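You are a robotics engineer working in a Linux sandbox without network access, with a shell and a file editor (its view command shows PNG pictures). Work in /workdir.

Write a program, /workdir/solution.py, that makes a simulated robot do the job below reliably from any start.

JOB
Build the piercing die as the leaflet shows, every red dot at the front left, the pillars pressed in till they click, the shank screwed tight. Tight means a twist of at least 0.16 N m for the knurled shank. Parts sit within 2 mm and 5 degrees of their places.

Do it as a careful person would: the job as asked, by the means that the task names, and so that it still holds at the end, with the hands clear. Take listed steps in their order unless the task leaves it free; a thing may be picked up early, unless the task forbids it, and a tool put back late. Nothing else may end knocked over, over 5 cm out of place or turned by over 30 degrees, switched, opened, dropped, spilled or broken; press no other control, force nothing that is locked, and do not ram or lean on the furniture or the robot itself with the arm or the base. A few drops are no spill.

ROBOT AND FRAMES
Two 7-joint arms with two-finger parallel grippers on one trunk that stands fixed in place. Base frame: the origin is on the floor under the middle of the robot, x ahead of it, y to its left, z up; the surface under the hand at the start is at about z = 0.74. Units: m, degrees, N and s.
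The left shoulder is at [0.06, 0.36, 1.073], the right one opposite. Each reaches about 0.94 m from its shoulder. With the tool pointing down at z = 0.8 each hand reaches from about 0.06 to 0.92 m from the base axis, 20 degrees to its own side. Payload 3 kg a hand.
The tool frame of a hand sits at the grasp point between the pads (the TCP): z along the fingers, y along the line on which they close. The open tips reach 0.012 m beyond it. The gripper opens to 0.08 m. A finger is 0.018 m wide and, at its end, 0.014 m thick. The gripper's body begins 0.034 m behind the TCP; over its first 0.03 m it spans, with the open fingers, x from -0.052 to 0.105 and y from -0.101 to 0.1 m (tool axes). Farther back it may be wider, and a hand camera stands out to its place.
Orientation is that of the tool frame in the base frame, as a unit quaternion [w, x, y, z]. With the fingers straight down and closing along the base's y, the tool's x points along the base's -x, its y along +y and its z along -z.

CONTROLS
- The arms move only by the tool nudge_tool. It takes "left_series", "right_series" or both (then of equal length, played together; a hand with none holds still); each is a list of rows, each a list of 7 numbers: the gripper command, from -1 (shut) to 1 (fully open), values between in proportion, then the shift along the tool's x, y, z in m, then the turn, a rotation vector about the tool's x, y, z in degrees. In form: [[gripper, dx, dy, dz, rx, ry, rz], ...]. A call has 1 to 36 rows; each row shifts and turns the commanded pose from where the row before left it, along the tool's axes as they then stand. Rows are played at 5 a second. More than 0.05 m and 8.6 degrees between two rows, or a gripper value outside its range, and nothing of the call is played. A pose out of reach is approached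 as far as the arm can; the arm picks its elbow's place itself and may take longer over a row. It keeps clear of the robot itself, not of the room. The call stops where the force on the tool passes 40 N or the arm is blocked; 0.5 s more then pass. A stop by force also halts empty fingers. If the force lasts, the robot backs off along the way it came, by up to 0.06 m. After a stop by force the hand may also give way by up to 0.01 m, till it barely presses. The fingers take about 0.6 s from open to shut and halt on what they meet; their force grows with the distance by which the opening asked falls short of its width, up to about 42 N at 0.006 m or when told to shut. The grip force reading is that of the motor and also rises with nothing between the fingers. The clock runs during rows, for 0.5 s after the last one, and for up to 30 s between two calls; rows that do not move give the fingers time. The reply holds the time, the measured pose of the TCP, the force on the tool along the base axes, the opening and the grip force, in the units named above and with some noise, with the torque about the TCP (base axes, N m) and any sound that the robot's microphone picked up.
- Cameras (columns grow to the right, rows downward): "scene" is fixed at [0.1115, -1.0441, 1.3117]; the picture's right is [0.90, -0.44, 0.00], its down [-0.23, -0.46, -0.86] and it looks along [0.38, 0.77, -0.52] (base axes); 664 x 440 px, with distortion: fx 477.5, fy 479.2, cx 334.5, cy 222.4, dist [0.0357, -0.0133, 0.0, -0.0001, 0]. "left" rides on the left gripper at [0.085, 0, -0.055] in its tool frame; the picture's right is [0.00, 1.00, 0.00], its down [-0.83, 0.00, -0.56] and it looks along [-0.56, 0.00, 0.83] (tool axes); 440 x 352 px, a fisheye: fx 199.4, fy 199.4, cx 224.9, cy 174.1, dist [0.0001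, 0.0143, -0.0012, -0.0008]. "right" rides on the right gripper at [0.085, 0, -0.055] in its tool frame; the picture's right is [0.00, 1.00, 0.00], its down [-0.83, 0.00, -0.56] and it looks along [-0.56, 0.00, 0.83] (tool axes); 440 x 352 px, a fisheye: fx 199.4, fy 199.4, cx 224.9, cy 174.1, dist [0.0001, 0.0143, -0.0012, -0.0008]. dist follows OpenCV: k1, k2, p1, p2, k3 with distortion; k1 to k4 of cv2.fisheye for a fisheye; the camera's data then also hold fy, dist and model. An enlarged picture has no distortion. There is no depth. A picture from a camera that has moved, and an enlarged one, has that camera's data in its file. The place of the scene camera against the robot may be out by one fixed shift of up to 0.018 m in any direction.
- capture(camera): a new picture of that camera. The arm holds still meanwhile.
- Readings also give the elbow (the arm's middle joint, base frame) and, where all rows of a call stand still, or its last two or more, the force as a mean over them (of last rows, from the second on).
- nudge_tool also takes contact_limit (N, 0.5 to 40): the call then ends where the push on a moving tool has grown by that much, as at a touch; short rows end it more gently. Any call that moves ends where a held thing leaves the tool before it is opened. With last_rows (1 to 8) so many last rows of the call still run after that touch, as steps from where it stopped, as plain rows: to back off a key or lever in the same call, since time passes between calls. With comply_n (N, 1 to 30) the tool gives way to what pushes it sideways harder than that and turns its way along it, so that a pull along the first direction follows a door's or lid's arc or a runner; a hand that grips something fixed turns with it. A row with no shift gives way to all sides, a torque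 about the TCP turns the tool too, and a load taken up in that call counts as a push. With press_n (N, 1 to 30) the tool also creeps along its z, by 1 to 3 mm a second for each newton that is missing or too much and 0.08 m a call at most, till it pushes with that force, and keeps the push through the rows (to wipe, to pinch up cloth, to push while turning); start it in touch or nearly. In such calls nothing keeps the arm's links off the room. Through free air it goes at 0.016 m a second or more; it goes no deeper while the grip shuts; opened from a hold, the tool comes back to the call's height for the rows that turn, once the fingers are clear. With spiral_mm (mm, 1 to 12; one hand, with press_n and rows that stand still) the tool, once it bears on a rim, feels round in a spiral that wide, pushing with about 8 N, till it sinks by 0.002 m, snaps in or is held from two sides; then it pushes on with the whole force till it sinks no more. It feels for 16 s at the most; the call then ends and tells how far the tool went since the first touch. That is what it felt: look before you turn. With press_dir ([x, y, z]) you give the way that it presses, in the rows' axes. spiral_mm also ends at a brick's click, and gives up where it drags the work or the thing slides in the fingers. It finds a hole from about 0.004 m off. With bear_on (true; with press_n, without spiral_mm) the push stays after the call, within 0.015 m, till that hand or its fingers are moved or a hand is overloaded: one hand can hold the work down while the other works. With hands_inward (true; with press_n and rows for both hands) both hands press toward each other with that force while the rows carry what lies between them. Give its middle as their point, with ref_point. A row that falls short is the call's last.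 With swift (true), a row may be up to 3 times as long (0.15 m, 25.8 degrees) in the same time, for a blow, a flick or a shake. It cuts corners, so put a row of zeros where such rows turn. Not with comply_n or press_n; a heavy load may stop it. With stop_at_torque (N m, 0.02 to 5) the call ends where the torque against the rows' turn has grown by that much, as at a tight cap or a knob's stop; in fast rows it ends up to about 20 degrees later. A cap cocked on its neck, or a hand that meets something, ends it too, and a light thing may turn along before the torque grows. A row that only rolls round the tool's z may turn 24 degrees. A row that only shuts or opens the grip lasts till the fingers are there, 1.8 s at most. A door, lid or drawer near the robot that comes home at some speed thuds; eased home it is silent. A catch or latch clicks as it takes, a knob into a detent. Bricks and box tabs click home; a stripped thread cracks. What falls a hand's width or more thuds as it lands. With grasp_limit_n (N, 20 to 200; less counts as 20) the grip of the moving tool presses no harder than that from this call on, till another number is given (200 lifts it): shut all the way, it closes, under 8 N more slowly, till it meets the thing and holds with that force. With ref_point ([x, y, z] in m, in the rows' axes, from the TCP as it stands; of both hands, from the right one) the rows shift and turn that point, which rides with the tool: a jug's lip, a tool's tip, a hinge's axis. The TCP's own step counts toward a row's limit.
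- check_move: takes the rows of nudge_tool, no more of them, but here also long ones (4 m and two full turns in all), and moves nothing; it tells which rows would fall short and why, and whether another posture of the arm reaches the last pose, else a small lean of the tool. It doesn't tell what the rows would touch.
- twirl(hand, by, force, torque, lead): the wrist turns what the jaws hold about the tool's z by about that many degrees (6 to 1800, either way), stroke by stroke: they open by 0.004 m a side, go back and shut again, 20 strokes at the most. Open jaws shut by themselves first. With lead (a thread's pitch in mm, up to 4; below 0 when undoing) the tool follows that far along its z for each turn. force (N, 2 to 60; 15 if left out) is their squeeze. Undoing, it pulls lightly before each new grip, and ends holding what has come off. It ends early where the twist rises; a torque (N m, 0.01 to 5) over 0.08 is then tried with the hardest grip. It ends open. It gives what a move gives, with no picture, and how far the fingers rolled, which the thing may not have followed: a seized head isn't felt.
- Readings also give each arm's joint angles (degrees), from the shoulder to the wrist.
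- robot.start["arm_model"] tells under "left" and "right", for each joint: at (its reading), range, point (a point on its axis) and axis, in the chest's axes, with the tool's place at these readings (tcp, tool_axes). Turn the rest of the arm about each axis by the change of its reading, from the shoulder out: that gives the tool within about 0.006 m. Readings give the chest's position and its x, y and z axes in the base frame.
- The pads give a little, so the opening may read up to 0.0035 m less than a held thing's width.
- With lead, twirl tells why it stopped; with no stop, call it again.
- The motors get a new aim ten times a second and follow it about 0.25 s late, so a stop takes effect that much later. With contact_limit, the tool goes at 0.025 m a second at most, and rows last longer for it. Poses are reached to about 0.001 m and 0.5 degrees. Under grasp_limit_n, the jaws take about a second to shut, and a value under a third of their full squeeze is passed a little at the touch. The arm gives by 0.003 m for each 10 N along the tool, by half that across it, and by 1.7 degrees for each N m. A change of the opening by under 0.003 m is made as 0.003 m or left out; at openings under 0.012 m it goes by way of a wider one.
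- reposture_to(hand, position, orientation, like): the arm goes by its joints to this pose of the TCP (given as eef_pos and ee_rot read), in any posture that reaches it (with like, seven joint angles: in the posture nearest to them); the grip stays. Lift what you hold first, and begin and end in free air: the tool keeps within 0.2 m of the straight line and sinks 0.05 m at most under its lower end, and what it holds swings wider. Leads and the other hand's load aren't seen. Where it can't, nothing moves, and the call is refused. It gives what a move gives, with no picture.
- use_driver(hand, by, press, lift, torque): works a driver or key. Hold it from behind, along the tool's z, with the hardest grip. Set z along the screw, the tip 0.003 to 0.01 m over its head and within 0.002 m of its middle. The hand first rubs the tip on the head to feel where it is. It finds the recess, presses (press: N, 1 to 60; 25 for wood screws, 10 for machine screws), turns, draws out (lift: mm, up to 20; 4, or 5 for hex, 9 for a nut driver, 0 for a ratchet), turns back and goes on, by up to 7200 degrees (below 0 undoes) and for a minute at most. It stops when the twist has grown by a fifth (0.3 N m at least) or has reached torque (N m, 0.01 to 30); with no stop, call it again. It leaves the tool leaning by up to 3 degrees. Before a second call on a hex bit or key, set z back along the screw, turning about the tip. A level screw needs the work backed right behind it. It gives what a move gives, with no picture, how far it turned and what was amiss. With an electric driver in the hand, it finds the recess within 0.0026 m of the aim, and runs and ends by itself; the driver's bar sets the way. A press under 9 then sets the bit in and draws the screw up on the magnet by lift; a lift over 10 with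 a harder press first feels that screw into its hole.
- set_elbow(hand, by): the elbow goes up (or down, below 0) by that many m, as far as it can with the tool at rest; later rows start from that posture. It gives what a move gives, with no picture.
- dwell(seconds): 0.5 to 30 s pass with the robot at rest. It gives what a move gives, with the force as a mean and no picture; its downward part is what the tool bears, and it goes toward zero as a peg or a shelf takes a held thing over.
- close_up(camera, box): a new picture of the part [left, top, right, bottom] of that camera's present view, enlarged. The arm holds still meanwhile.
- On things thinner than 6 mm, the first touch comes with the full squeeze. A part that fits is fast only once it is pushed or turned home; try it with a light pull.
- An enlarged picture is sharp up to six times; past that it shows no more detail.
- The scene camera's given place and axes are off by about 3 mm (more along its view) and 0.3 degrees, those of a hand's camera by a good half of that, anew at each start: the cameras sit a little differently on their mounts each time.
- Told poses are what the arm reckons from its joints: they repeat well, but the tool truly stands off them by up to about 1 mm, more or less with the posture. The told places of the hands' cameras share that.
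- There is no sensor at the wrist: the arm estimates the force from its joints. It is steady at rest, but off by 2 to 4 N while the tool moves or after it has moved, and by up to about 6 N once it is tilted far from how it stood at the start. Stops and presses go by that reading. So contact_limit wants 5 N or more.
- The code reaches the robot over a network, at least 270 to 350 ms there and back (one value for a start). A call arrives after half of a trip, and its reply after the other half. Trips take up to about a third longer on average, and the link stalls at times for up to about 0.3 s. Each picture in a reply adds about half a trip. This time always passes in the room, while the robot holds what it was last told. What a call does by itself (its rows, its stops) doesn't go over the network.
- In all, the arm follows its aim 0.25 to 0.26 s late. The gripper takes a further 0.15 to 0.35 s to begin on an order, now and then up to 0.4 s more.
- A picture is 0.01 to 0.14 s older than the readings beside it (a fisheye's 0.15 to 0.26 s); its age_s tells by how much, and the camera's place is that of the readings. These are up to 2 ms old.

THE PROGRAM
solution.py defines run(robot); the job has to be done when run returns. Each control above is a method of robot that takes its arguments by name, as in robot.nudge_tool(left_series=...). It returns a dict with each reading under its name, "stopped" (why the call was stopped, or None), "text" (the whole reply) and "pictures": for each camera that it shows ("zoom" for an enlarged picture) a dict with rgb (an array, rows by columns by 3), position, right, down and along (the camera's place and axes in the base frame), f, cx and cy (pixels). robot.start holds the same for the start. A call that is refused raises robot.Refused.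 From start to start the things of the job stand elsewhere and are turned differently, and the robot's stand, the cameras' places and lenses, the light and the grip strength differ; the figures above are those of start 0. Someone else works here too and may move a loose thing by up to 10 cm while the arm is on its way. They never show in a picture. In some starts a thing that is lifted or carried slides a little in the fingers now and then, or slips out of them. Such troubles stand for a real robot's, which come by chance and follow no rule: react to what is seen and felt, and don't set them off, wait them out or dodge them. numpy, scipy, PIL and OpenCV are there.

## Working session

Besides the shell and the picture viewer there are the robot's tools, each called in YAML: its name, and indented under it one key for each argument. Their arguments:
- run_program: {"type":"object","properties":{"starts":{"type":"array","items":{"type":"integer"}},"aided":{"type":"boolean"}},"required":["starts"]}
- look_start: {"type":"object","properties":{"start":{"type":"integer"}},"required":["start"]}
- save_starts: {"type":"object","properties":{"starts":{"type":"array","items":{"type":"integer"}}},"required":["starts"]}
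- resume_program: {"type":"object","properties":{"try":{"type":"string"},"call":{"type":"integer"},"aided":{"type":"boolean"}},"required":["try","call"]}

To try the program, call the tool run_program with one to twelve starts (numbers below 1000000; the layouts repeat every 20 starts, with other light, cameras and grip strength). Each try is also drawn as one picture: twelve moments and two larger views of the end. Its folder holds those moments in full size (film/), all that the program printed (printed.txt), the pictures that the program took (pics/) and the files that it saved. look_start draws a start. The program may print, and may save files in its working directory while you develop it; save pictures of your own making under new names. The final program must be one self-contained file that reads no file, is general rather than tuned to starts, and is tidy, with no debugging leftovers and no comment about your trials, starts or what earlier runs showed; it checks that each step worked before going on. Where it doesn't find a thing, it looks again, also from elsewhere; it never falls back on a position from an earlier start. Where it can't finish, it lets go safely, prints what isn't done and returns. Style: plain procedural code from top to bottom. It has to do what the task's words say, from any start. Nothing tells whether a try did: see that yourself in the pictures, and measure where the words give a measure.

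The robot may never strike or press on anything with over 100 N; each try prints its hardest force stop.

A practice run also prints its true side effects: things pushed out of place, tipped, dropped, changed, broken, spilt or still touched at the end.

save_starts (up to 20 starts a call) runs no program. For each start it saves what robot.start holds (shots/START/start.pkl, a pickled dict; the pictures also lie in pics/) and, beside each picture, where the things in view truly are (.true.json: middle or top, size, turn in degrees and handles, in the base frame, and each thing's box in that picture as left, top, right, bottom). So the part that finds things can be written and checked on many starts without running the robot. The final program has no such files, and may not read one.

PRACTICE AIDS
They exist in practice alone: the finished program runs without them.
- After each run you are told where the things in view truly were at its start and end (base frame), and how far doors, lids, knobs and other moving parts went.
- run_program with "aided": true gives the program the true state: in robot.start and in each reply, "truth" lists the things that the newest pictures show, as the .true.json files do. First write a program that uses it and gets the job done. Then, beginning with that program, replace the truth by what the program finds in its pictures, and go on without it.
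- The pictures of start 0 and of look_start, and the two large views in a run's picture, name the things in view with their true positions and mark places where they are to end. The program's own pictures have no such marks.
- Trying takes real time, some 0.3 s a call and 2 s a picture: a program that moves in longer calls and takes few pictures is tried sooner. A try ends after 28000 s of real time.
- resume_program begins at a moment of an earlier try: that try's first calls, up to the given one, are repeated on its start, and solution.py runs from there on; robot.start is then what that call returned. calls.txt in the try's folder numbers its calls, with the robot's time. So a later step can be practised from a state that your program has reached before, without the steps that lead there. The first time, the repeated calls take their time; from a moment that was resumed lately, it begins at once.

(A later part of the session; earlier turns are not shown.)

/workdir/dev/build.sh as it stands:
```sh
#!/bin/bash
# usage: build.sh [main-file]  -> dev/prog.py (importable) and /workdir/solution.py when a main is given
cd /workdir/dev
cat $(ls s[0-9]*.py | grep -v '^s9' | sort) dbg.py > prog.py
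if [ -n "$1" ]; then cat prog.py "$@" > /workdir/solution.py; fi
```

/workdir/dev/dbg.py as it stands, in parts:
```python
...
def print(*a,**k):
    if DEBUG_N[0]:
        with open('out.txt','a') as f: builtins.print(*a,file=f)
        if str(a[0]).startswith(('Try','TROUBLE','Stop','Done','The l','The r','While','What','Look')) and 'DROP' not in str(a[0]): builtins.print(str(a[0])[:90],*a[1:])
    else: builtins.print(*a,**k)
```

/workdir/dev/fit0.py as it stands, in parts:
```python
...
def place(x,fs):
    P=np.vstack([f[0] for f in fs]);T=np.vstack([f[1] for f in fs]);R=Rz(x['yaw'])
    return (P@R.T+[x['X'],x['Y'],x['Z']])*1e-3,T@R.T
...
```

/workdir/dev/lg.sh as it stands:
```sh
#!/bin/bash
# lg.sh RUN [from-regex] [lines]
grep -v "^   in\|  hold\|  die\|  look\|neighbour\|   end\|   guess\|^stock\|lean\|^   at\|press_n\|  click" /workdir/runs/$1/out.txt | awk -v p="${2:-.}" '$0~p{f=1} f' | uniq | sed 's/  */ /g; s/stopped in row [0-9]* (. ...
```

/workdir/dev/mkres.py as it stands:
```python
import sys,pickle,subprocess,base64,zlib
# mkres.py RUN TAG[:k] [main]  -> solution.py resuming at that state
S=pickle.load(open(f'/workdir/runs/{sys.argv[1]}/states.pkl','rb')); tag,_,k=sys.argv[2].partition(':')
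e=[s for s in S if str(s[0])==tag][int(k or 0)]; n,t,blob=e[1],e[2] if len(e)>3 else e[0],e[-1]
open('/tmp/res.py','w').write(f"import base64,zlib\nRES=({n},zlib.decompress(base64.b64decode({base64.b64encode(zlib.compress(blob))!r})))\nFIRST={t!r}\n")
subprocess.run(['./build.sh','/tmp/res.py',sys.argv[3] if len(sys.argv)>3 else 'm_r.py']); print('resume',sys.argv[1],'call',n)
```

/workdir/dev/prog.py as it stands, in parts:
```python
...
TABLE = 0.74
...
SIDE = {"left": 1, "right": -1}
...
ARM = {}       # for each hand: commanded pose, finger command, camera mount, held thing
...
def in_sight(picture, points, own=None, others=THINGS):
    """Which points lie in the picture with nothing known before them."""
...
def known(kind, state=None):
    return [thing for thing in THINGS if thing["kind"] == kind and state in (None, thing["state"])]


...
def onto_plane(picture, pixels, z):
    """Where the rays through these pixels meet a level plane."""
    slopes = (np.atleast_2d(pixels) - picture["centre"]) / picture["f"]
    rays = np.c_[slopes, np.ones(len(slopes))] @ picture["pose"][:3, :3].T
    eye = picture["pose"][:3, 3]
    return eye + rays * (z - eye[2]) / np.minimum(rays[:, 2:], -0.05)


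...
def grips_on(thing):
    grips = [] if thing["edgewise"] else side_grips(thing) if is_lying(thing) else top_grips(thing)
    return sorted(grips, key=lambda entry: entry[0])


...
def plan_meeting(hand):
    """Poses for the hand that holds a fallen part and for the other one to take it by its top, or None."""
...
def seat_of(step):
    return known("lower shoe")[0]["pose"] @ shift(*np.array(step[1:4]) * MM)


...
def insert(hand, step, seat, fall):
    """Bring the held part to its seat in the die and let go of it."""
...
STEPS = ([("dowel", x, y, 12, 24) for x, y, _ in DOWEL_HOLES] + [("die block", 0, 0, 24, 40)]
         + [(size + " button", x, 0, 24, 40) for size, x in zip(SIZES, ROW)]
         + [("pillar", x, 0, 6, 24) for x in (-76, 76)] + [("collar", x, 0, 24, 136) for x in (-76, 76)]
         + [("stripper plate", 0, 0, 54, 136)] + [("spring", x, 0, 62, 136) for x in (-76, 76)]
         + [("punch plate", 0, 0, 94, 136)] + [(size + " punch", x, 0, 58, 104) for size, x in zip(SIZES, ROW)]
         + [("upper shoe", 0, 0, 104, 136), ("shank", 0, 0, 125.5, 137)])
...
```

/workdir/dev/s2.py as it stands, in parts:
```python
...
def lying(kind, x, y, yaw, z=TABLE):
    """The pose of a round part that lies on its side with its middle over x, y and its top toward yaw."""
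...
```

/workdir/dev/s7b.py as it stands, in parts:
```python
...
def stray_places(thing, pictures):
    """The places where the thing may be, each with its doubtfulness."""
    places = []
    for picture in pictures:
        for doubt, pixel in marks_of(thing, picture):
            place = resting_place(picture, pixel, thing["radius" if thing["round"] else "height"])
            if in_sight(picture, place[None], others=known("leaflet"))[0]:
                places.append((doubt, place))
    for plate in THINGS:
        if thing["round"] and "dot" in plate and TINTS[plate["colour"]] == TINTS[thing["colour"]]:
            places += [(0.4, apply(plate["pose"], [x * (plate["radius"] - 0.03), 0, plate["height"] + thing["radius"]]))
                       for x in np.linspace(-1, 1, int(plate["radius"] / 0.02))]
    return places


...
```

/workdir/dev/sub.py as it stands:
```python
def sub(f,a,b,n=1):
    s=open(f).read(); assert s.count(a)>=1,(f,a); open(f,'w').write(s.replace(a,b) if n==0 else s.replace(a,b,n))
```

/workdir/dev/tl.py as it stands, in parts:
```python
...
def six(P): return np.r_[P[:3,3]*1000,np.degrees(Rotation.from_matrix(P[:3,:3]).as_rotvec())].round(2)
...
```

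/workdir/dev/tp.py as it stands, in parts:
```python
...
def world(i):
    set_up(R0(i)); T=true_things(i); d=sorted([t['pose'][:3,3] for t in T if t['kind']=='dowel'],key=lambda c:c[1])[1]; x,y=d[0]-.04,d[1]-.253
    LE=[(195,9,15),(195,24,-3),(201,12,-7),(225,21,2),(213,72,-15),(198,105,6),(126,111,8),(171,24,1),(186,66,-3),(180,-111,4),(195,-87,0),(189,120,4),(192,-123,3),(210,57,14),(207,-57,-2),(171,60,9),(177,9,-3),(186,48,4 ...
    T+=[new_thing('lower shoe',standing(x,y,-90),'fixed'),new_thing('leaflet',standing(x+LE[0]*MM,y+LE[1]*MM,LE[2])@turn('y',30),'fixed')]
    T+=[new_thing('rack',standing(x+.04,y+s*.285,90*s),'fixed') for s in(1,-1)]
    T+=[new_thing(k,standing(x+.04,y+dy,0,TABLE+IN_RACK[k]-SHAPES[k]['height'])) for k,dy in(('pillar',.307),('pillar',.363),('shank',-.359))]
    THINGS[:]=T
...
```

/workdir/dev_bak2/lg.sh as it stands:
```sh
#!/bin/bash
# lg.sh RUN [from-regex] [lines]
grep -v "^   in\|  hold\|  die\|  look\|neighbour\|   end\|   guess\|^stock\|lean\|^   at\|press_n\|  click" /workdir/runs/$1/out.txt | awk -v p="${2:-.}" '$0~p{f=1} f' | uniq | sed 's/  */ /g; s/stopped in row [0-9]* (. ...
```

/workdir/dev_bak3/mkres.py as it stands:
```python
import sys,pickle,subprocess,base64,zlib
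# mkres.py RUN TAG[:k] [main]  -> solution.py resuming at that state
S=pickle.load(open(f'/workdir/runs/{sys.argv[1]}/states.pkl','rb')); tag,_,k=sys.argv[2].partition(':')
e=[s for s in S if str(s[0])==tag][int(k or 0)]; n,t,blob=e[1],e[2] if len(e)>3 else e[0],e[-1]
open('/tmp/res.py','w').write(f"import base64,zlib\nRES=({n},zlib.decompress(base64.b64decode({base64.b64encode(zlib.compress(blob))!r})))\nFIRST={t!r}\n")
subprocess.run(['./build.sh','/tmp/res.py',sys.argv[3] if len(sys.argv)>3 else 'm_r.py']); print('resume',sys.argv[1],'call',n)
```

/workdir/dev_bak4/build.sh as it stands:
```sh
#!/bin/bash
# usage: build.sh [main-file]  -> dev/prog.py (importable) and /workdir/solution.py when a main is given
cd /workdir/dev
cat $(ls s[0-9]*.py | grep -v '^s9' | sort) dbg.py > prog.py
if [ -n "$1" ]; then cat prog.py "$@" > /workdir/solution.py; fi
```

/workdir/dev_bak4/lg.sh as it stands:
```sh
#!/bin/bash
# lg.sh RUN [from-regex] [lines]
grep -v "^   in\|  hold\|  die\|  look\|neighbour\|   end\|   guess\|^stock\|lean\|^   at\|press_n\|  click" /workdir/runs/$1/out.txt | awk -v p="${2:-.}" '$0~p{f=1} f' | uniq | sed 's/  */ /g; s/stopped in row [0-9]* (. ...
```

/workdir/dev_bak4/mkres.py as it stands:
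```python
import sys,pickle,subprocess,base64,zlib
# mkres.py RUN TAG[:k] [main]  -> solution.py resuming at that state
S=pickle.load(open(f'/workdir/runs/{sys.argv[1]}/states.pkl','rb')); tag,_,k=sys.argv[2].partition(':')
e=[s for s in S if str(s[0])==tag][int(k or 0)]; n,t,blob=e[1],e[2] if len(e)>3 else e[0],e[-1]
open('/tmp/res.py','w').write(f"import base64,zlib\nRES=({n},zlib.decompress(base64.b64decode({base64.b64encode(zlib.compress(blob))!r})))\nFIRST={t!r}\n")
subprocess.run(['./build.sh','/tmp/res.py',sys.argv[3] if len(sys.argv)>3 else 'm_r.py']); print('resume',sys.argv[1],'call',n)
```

View /tmp/a.png

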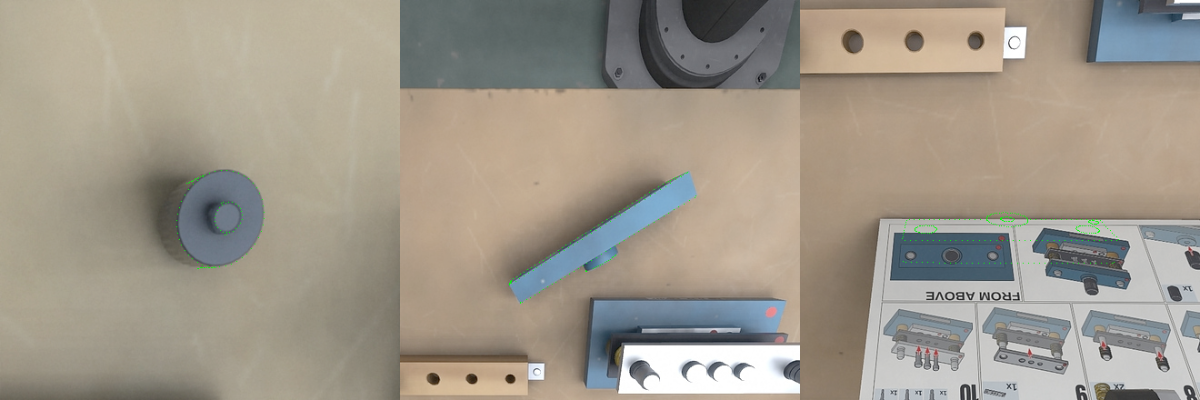

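```bash
cd /workdir/dev; python3 - <<'E'
from sub import sub
sub('s7b.py','''            if in_sight(picture, place[None], others=known("leaflet"))[0]:
''','''            ground = place[None] if thing["round"] else onto_plane(picture, pixel, TABLE)
            if in_sight(picture, ground, others=known("leaflet"))[0]:
''')
E
./build.sh; cat tsv.py; cat > /tmp/tm.py <<'E'
import sys; sys.path.insert(0,'/workdir/dev')
from tp import *
for i in (8,9,16,11):
  for kind,k in (('dowel',0),('small button',3),('pillar',7),('spring',12),('small punch',14),('shank',18)):
    world(i)
    for step in STEPS[:k]:
        t=known(step[0],'loose')[0]; t['pose']=seat_of(step); t['state']='fitted'
    t=known(kind,'loose')[0]; t['state']='held'; t['pose']=lying(kind,.5,0,0); g=grips_on(t)[0]; out=[]
    for h in SIDE:
        ARM[h].update(held=t,grip=inv(g[1]),width=g[2]); m=plan_meeting(h); out.append(m and six(m[0])[:3].round()); ARM[h]['held']=None
    print(i,kind,*out)
E
export OMP_NUM_THREADS=1; python3 /tmp/tm.py > /tmp/tp0.txt 2>&1 & timeout 550 python3 tsv.py 036_start508 036_start512 036_start514 036_start506 036_start510 036_start500 036_start516 2>&1 | cut -c1-200 | tail -20; wait; cat /tmp/tp0.txt | sed 's/  */ /g' | paste - - -
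```

```text
# offline survey check on recorded runs
from tv import *
import io,contextlib,time
for run in sys.argv[1:]:
    L=survey_pictures(run); t0=time.time(); take_stock(L); T=true_things(int(run.split('start')[1])%20); bad=[]
    for t in T:
        if t['kind'] in('leaflet','rack','lower shoe') : continue
        d=min([norm((x['pose']-t['pose'])[:2,3]) for x in known(t['kind'])]+[9])
        if d>.004: bad.append((t['kind'],round(d,3)))
    print(run,len(L),missing(),bad,'min',sorted((round(t['score'],2),t['kind']) for t in THINGS if 'score' in t)[:2],round(time.time()-t0),flush=True)
036_start508 37 [] [] min [(0.43, 'lower shoe'), (0.46, 'spring')] 20
036_start512 31 [] [] min [(0.46, 'collar'), (0.49, 'spring')] 19
036_start514 83 ['collar'] [('collar', np.float64(0.147)), ('spring', np.float64(0.101))] min [(0.49, 'spring'), (0.54, 'pillar')] 46
036_start506 32 [] [] min [(0.44, 'pillar'), (0.49, 'large punch')] 22
036_start510 32 [] [] min [(0.44, 'pillar'), (0.48, 'collar')] 23
036_start500 32 [] [] min [(0.41, 'pillar'), (0.48, 'pillar')] 17
036_start516 32 [] [] min [(0.44, 'collar'), (0.45, 'spring')] 17
8 dowel [380. 0. 820.] [380. 0. 820.]	8 small button [380. 0. 820.] [380. 0. 820.]	8 pillar [380. 0. 820.] [380. 0. 820.]
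8 spring [380. 70. 820.] [380. 0. 820.]	8 small punch [380. 70. 820.] [380. 0. 860.]	8 shank [380. 70. 820.] [380. -70. 880.]
9 dowel [380. 0. 820.] [380. 0. 820.]	9 small button [380. 0. 820.] [380. 0. 820.]	9 pillar [380. 0. 820.] [380. 0. 820.]
9 spring [420. 0. 820.] [380. 0. 820.]	9 small punch [380. 0. 820.] [380. 0. 820.]	9 shank [380. 0. 820.] [420. 0. 820.]
16 dowel [385. 0. 820.] [385. 0. 820.]	16 small button [385. 0. 820.] [385. 0. 820.]	16 pillar [385. 0. 820.] [385. 0. 820.]
16 spring [385. 0. 820.] [385. 0. 820.]	16 small punch [385. 0. 820.] [385. 0. 820.]	16 shank [385. 70. 820.] [385. 0. 820.]
11 dowel [385. 0. 820.] [385. 0. 820.]	11 small button [385. 0. 820.] [385. 0. 820.]	11 pillar [385. 0. 820.] [385. 0. 820.]
11 spring [385. 0. 820.] [385. 0. 820.]	11 small punch [385. 0. 820.] [385. 0. 820.]	11 shank [425. 70. 820.] [385. 0. 820.]
```

```bash
cd /workdir/dev; grep "^stock" ../runs/036_start514/out.txt | cut -c1-1100; ./lg.sh 036_start514 . 400 140 | grep -v "inspect\|reposture\|size\|after\|^put" | grep -i "collar\|spring\|ripple\|Try" | head -24; python3 mkres.py 036_start510 search:21
```

```text
stock ['collar'] [('lower shoe', [0.624, -0.14], 0.57), ('leaflet', [0.827, -0.197], np.float32(0.83)), ('punch plate', [0.485, -0.281], 0.73), ('die block', [0.568, 0.127], 0.72), ('upper shoe', [0.575, -0.393], 0.66), ('stripper plate', [0.459, 0.087], 0.61), ('collar', [0.586, 0.233], 0.67), ('spring', [0.446, 0.275], 0.56), ('spring', [0.448, -0.456], 0.56), ('shank', [0.664, -0.499], 0.78), ('pillar', [0.665, 0.222], 0.58), ('pillar', [0.665, 0.166], 0.54), ('rack', [0.664, -0.425], 0.8), ('rack', [0.665, 0.144], 0.73), ('dowel', [0.665, 0.066], 0.61), ('dowel', [0.665, 0.112], 0.61), ('large button', [0.417, -0.331], 0.68), ('medium button', [0.493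, -0.449], 0.65), ('small button', [0.743, -0.066], 0.62), ('small punch', [0.664, -0.587], 0.61), ('medium punch', [0.711, -0.557], 0.6), ('large punch', [0.596, -0.572], 0.59)]
 search collar 0.71 [ 487.71 -549.11 740. 0. 0. -0.15] 
Trying again, as DROP die block.
Trying again, as the small button is not in its place.
Trying again, as the medium button is not where it was.
take collar right cost 1.9 grip [ 0. 0. 22.] pitch -0 yaw -30 gap 48 t=1130 pic 240
 ripple 85 0.431
What was taken for the collar is the spring.
Trying again, as the parts were mixed up.
take collar right cost 1.9 grip [ 0. 0. 22.] pitch -0 yaw 60 gap 48 t=1170 pic 243
 ripple 85 0.034
take collar right cost 3.3 grip [ 0. 0. 22.1] pitch -8 yaw 45 gap 48 t=1256 pic 253
 ripple 85 0.02
DROPPED collar [ 635.32 -173.94 892.98 -0.19 -0.02 18.1 ]
Trying again, as DROP collar.
 search collar 0.96 [ 791.74 -182.04 740. 0. 0. -1.53] 
take collar right cost 2.0 grip [ 0. 0. 22.] pitch -0 yaw 13 gap 48 t=1328 pic 261
 ripple 85 0.025
take spring right cost 1.2 grip [ 0. 0. 22.] pitch -0 yaw -30 gap 48 t=1474 pic 279
 ripple 85 0.427
take spring right cost 1.6 grip [ 0. 0. 22.] pitch -0 yaw -15 gap 48 t=1544 pic 289
 ripple 85 0.28
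Trying again, as DROP small punch.
Trying again, as there is no way to grip the small punch.
Trying again, as there is no way to grip the small punch.
resume 036_start510 call 1280
```

resume_program:
  try: "036_start510"
  call: 1280

```text
start 510: the program ran to its end; ended at 3942 s after 346 calls; force stops 0; side effects: pd upper on the floor; picture: runs/037_start510/film.png
truly, at the start (base frame, m): dowel middle [0.665, 0.013, 0.775], turned -90.0 degrees; stop collar middle [0.551, 0.164, 0.755], turned -78.0 degrees; pillar spring middle [0.573, -0.791, 0.756], turned -131.0 degrees; dowel middle [0.665, -0.033, 0.775], turned -90.0 degrees; stop collar middle [0.615, 0.102, 0.755], turned 30.0 degrees; pillar spring middle [0.419, -0.571, 0.756], turned -145.0 degrees; small die button middle [0.538, -0.338, 0.753], turned -4.0 degrees; small punch middle [0.565, -0.606, 0.768], turned 128.0 degrees; medium die button middle [0.53, -0.187, 0.753], turned -127.0 degrees; medium punch middle [0.542, -0.265, 0.768], turned 30.0 degrees; large die button middle [0.726, -0.236, 0.753], turned -150.0 degrees; large punch middle [0.763, -0.284, 0.768], turned 32.0 degrees; die block middle [0.591, -0.038, 0.748], turned 107.0 degrees; stripper plate middle [0.483, 0.008, 0.744], turned -83.0 degrees; punch plate middle [0.444, -0.349, 0.745], turned -73.0 degrees; upper die shoe middle [0.562, -0.477, 0.756], turned -79.0 degrees
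truly, at the end (base frame, m): dowel middle [0.61, -0.196, 0.766], turned -15.0 degrees; stop collar middle [0.625, -0.164, 0.779], turned -109.0 degrees; pillar spring middle [0.625, -0.164, 0.818], turned -70.0 degrees; dowel middle [0.637, -0.286, 0.766], turned 97.0 degrees; stop collar middle [0.625, -0.316, 0.779], turned 31.0 degrees; pillar spring middle [0.625, -0.316, 0.818], turned 6.0 degrees; small die button middle [0.625, -0.216, 0.777], turned -19.0 degrees; small punch middle [0.625, -0.216, 0.826], turned -156.0 degrees; medium die button middle [0.626, -0.24, 0.777], turned -7.0 degrees; medium punch middle [0.625, -0.24, 0.826], turned -34.0 degrees; large die button middle [0.626, -0.265, 0.777], turned -45.0 degrees; large punch middle [0.625, -0.265, 0.826], turned -65.0 degrees; die block middle [0.625, -0.24, 0.772], turned -89.0 degrees; stripper plate middle [0.625, -0.24, 0.798], turned -90.0 degrees; punch plate middle [0.625, -0.24, 0.839], turned -90.0 degrees; upper die shoe middle [0.627, -0.567, 0.016], turned 98.0 degrees
TROUBLE the upper shoe could not be brought to its place
```

```bash
cd /workdir/dev; ./lg.sh 037_start510 | tail -60; ls ../runs/037_start510 | head -30
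```

```text
 inspect [ 502. -348. 772.] [0.11 0.57] 3203.2
 search upper shoe 0.57 [ 509.76 -356.49 740. 0. 0. 121.19] over edge
drag upper shoe right [ 545.69 -334.74 806. 0. 180. 0. ] [-0.0513 -0.0311 0. ] 3203.2
 dragged [1.2 1.9 0.5] [-51.9 -32. 0.6]
 inspect [ 462. -374. 772.] [0.11 0.39] 3255.1
 inspect [ 455. -370. 772.] [0.11 0.6 ] 3310.9
 search upper shoe 0.6 [ 461.91 -378.75 740. 0. 0. 105.48] over edge
drag upper shoe right [ 502.38 -367.54 806. 0. 180. 0. ] [-0.0578 -0.016 0. ] 3310.9
 dragged [ 1.4 -0.9 -0.5] [-57.9 -15.8 0.3]
 inspect [ 415. -384. 772.] [0.11 0.37] 3361.4
 inspect [ 410. -291. 762.] [0.14] 3417.4
 inspect [ 409. -380. 772.] [0.12 0.62] 3441.0
 search upper shoe 0.62 [ 413.49 -385. 740. 0. 0. 94.04] over edge
drag upper shoe right [ 455.39 -382.04 806. 0. 180. 0. ] [-0.0599 -0.0042 0. ] 3441.0
 3461.8 right {'contact_limit': 32} err [ 0.1 0.4 -0.1] [-0. 0.1 0.1] F [0.2, 1.2, -0.2] w 0.0 q [-55 12 39 163 -45 11 28] {'heard': 'thud'}
 dragged [ 0.2 1.2 -0.2] [-59.7 -3.8 -0.1]
 reposture right [-39. -30. -0. 144. -0. 66. -39.] [-37. -30. -2. 144. -1. 66. -38.] [ 0.89 0.66 -0.28 -0.23 0. 0.11] 3470.1 None
 search upper shoe 0.0 [ 353.34 -389.84 740.45 0. 0. 94.01] over edge
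 reposture right [-39. -30. -0. 144. -0. 66. -39.] [-37. -30. -1. 144. -1. 66. -38.] [ 0.46 0.22 -0.09 -0.11 0. 0.11] 3934.0 None
 search upper shoe 0.0 [ 353.34 -389.84 740.45 0. 0. 94.01] over edge
TROUBLE the upper shoe could not be brought to its place
calls.txt
film
film.png
log.pkl
moves.txt
out.txt
pics
printed.txt
solution.py
state.pkl
states.pkl
```

```bash
cd /workdir/dev; wc -l s*.py m_*.py; cat s8.py
```

```text
    85 s1.py
   197 s2.py
   175 s3.py
    61 s3b.py
   170 s4.py
   279 s5.py
   126 s6.py
   108 s7.py
   269 s7b.py
   230 s8.py
   431 s8b.py
   199 s8c.py
    17 show.py
     5 st.py
     2 sub.py
     9 m_1.py
    10 m_a.py
    37 m_d.py
    18 m_f.py
     9 m_r.py
     8 m_t.py
  2445 total
# ---------------------------------------------------------------- choosing a grip

# For each part: how far down from its top the fingers may take it, and how far above its seat they may let go.
HOLDS = {"dowel": ((16, 10), 8), "button": ((18, 10), 12), "pillar": ((30,), 0), "collar": ((20, 12), 65),
         "spring": ((22, 14), 40), "punch": ((18, 10), 16), "shank": ((28,), 0), "block": ((14, 8, 4), 2),
         "plate": ((9, 7, 6), 2), "shoe": ((22, 14), 2)}
# Ways to touch something with the shut fingers: their pitch, and how far their middle is from the touching point.
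TOUCHES = [(0, 0), (0, 6), (0, -6)] + [(side * pitch, side * 9) for pitch in (12, 24, 36) for side in (1, -1)]


def tips_beyond(thing, pitch):
    """How far the fingers reach down beyond the grasp point at this pitch: their corners, or on a round part's axis."""
    c, s = np.cos(np.radians(pitch)), abs(np.sin(np.radians(pitch)))
    return (min(12 / c, 8 / (s + 1e-9)) if thing["round"] and not is_lying(thing) else 12 * c + 9 * s) * MM


def side_grips(thing):
    """Grips on a lying part. The cheap ones, across its foot, leave its top free for the other hand."""
    found = []
    foot = min(thing["height"] / 2, thing["height"] - 24 * MM)
    radius = next(solid[4] for solid in thing["solids"] if solid[3] > foot)
    for rank, beyond in enumerate((min(radius - 1.8 * MM, 11 * MM), min(radius - 3.2 * MM, 7 * MM))):
        for pitch in (0, 10, -10, 20, -20, 30, -30, 40, -40):
            reach = shift(z=beyond - tips_beyond(thing, pitch)) @ turn("y", pitch)
            ways = [(0 if pitch >= 0 else 6, foot, 0, 2 * radius, 0)]
            ways += [(6, thing["height"] / 2, yaw, 2 * radius, 0) for yaw in (0, 180)]
            if thing["height"] > 0.06:
                ways += [(4 + yaw / 45 + 50 * abs(x), foot + x, yaw, 2 * radius, 0)
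                         for x in (-0.04, -0.02, 0.02, 0.04) for yaw in (0, 180)]
            else:
                ways += [(8, thing["height"] / 2, yaw, thing["height"], x) for yaw in (90, -90) for x in (0, 6 * MM, -6 * MM)]
            for cost, along, yaw, width, x in ways:
                pose = shift(z=along) @ turn("y", 90) @ turn("z", yaw) @ shift(x) @ reach
                found.append((cost + 2 * rank + (abs(pitch) / 15) ** 1.5 + 100 * abs(x), pose, width))
    return found


def top_grips(thing):
    found = []
    heavy = 50.0 if thing["round"] else {"shoe": 3.0, "block": 1.0}.get(last_word(thing), 0.5)
    offsets = (0, -5, 5) if thing["round"] else (0, -11, 11, -22, 22, -33, 33)
    for rank, depth in enumerate(depth for depth in HOLDS[last_word(thing)][0] if depth * MM < thing["height"]):
        for pitch in (40,) if thing["overturned"] else (0, 8, -8, 16, -16, 24, -24, 32, -32, 40, -40):
            z = thing["height"] - depth * MM + tips_beyond(thing, pitch)
            lean = 0 if thing["overturned"] else (abs(pitch) / 12) ** 1.5 + 0.1 * (pitch < 0)
            cost = 3 * rank + lean + 8 * (thing["kind"] == "shank" and pitch != 0)
            found += [(cost + heavy * (offset / 14) ** 2, tool_pose([offset * MM, 0, z], yaw, pitch), thing["width"])
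                      for offset in offsets for yaw in ((0,) if thing["round"] else (0, 180))]
    return found


def grips_on(thing):
    grips = [] if thing["edgewise"] else side_grips(thing) if is_lying(thing) else top_grips(thing)
    return sorted(grips, key=lambda entry: entry[0])


def spins_of(thing, pose):
    """The poses in which the thing is the same as in this one."""
    if not thing["round"]:
        return [pose]
    if abs(pose[2, 2]) > 0.5:
        return [pose @ turn("z", yaw) for yaw in range(0, 360, 15)]
    ends = [pose, flipped(thing, pose)] if last_word(thing) in EITHER_END_UP else [pose]
    return [end @ turn("z", np.degrees(np.arctan2(-end[2, 1], -end[2, 0]))) for end in ends]


def reach_cost(hand, pose, rise):
    worst = strain(hand, pose)
    worst = max([worst] + [strain(hand, lifted(pose, share * rise)) for share in (0.5, 1) if worst < 0.97])
    failures = sum(norm((pose - old)[:2, 3]) < 0.02 and norm(rotation_between(pose, old)) < 35 for old in ARM[hand]["failed"])
    return 3 * worst ** 2 + 3 * failures if worst < 0.97 else np.inf


def tight_cost(room, least):
    return np.inf if room < least else 4 * (1 - min(room / (14 * MM), 1)) ** 2


def cheapest(hand, options, rise, limit):
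    """Of options (cost, tool pose, ...), the cheapest once the arm's reach is counted in."""
    best = (limit,)
    for cost, pose, *rest in sorted(options, key=lambda entry: entry[0]):
        if cost < best[0]:
            cost += reach_cost(hand, pose, rise)
            best = min(best, (cost, pose, *rest), key=lambda entry: entry[0])
    return best if len(best) > 1 else None


def ways_to_take(hand, thing, grip, width, skew=0):
    """Options of cost, tool pose, gap and the thing's frame. With a skew the closing fingers swing a lying part round."""
    options = []
    width = (width + 20 * MM * abs(np.sin(np.radians(skew)))) / np.cos(np.radians(skew))
    for frame in spins_of(thing, thing["pose"]):
        pivot = shift(*apply(frame, [0, 0, grip[2, 3]]))
        swung = pivot @ turn("z", skew) @ inv(pivot) @ frame
        if skew and clearance(apply(swung, skin_of(thing["solids"], 8 * MM)), [thing]) < 0:
            continue
        pose = swung @ grip
        for spare, cost in ((9 * MM, 0), (5.5 * MM, 1), (3 * MM, 3)):
            points = apply(pose, hand_skin(width + 2 * spare))
            if points[:, 2].min() > TABLE + 0.5 * MM and clearance(points, [t for t in THINGS if t is not thing]) > 2.5 * MM:
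                cost += tight_cost(clearance(points, [thing]), 1.5 * MM) + 0.002 * abs(polar(hand, pose)[5])
                options.append((cost + abs(skew) / 4, pose, width + 2 * spare, frame))
    return options


def ways_to_seat(hand, thing, grip, width, seat, slack=0.0):
    options = []
    off_axis = tilt_of(grip @ turn("y", 180)) > 3 or norm(grip[:2, 3]) > 3 * MM
    if thing["kind"] == "shank" and seat[2, 3] > TABLE + 0.1 and off_axis:
        return options
    in_die = seat[2, 3] > TABLE + 4 * MM and seat[2, 2] > 0.9
    deepest = HOLDS[last_word(thing)][1] if in_die else 6 * (slack > 0)
    for frame in spins_of(thing, seat):
        points = apply(frame @ grip, hand_skin(width + 8 * MM))
        for fall in (fall for fall in (*range(0, 20, 2), *range(20, 70, 4)) if fall <= deepest):
            raised = points + fall * MM * UP
            if clearance(raised, [thing]) > 1.5 * MM - slack and raised[:, 2].min() > TABLE + 0.5 * MM - slack:
                room = clearance(points + (fall + 12) * MM * UP, [thing])
                cost = tight_cost(room, 5 * MM - slack) + 0.2 * np.sqrt(fall) + 0.002 * abs(polar(hand, frame @ grip)[5])
                options.append((cost, frame @ grip, fall * MM))
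                break
    return options


def plan_for(thing, seats, rise):
    """The best way to take the thing so that it can be put at one of the seats, or None. A fallen part needs no seat."""
    best = {"cost": 36.0}
    skews = (0, 25, -25, 50, -50) if is_lying(thing) and thing["height"] > 0.04 else (0,)
    for skew, (cost, grip, width) in product(skews, grips_on(thing)):
        for hand in SIDE:
            own = cost + (hand == "left")
            taking = own + abs(skew) / 4 < best["cost"] and (not skew or width < 0.04) and cheapest(
                hand, ways_to_take(hand, thing, grip, width, skew), 0.09, best["cost"] - own)
            if not taking:
                continue
            seating = (0, grip, 0) if is_lying(thing) or thing["overturned"] else cheapest(
                hand, [way for seat in seats for way in ways_to_seat(hand, thing, grip, width, seat)],
                rise, best["cost"] - own - taking[0])
            if seating:
                best = {"cost": own + taking[0] + seating[0], "hand": hand, "thing": thing, "grip": grip,
                        "width": width, "take": taking[1], "gap": taking[2], "frame": taking[3]}
    return best if "hand" in best else None


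def way_from_grip(hand, seats, rise):
    """For the held part the best of these seats, turned as suits the hand, and its fall from there; or None."""
    arm = ARM[hand]
    ways = [way for seat in seats
            for way in ways_to_seat(hand, arm["held"], inv(arm["grip"]), arm["width"], seat, slack=1.2 * MM)]
    best = cheapest(hand, ways, rise, 99)
    return best and (best[1] @ arm["grip"], best[2])


def ways_to_drag(thing):
    """Where to touch a hemmed-in thing, and the shifts that slide it to where the fingers get round it, shortest first."""
    start, skin = thing["pose"], apply(thing["pose"], skin_of(thing["solids"], 6 * MM))
    top = middle_of(thing) + UP * (thing["radius"] if is_lying(thing) else thing["solids"][:, 3].max() - thing["height"] / 2)
    along = start[:3, 2 if is_lying(thing) else 0] * [1, 1, 0]
    least = min(clearance(skin, [thing]), 2 * MM) - 1.5 * MM
    for length in (0.03, 0.06, 0.09, 0.13):
        ways = [apply(turn("z", angle), along / norm(along) * length) for angle in range(0, 360, 180 if is_lying(thing) else 45)]
        for way in sorted(ways, key=lambda way: -clearance(skin + way, [thing], 0.1)):
            if is_at_hand(top + 2 * way) and all(clearance(skin + share * way, [thing]) > least
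                                                 for share in np.linspace(0.1, 1, 10)):
                thing["pose"] = shift(*way) @ start
                freed = any(ways_to_take("right", thing, grip, width) for cost, grip, width in grips_on(thing) if cost < 6.5)
                thing["pose"] = start
                if freed:
                    yield top, way


def ways_to_topple(plate):
    """Where to start beside a plate that stands on its edge, and the shifts that lay it flat, best face up."""
    skin, ways = apply(plate["pose"], skin_of(plate["solids"], 6 * MM)), [side * 0.06 * plate["pose"][:3, 1] for side in (1, -1)]
    ways.sort(key=lambda way: -min(clearance(skin + share * way, [plate], 0) for share in (0.4, 0.9)))
    return [(top_of(plate) - 0.7 * way, way) for way in ways if is_at_hand(top_of(plate) + way)]


def plan_drag(thing):
    """The hand, the pose for its shut finger tips, and the shift that brings the thing to where it can be taken; or None."""
    for top, way in (ways_to_topple if thing["edgewise"] else ways_to_drag)(thing):
        for hand in (nearer_hand(top[1]), OTHER[nearer_hand(top[1])]):
            options = []
            for (pitch, tip), yaw in product(TOUCHES, range(0, 360, 30)):
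                pose = tool_pose(top, yaw, pitch) @ shift(tip * MM, 0, -12 * MM)
                room = min(clearance(apply(pose, hand_skin(0)) + share * way, [thing]) for share in (0, 0.5, 1))
                if room > 1.5 * MM:
                    cost = tight_cost(room, 0) + abs(pitch) / 6 + abs(tip) / 6
                    options.append((cost + reach_cost(hand, shift(*way) @ pose, 0), pose))
            best = cheapest(hand, options, 0.05, 99)
            if best:
                return hand, best[1], way
    return None


def second_grips(hand):
    """The grips on the held part's top that this hand's fingers leave free, each with its cost, in this tool's frame."""
    arm = ARM[hand]
    thing, skin = arm["held"], hand_skin(arm["held"]["width"] + 14 * MM)
    if thing["overturned"]:
        groups = [[(cost / 9, flipped(thing, arm["grip"]) @ grip) for cost, grip, _ in top_grips(face_up(thing))
                   if grip[2, 0] > 0.5]]
    else:
        groups = [[(0, arm["grip"] @ tool_pose([0, 0, thing["height"] + (12 - depth) * MM], yaw)) for yaw in range(0, 360, 20)]
                  for depth in (26, 20, 16, 13, 11, 9, 7) if depth <= HOLDS[last_word(thing)][0][0]]
    grips = []
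    for group in groups:
        if len(grips) < 6:
            grips = [(cost, pose) for cost, pose in group if distance_to(hand_solids(arm["width"]), apply(pose, skin)).min() > 2.5 * MM]
    return grips


def plan_meeting(hand):
    """Poses for the hand that holds a fallen part and for the other one to take it by its top, or None."""
    other, grips, skin = OTHER[hand], second_grips(hand), hand_skin(ARM[hand]["held"]["width"] + 14 * MM)
    x = known("lower shoe")[0]["pose"][0, 3]
    for z in np.arange(0.82, 1.05, 0.02):
        options = []
        for back, y, yaw, pitch in product((0.1, 0.14), (0, -0.07, 0.07), (90, 70), (-45, -55)):
            pose = tool_pose([max(x - back, 0.52 - back), y, z], -SIDE[hand] * yaw, pitch)
            if room_for(hand, pose) > 15 * MM and strain(hand, pose) < 0.5:
                for cost, grip in grips:
                    ends = [pose @ grip, pose @ grip @ shift(z=-0.06)]
                    points = np.vstack([apply(end, skin) for end in ends])
                    if min(clearance(points), points[:, 2].min() - TABLE) > 15 * MM:
                        options.append((cost + 0.002 * abs(polar(other, ends[0])[5] + 45 * SIDE[other]), ends[0], pose))
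        best = cheapest(other, options, 0.04, 0.9 + 2 * ARM[hand]["held"]["overturned"])
        if best:
            return best[2], best[1]
    return None
```

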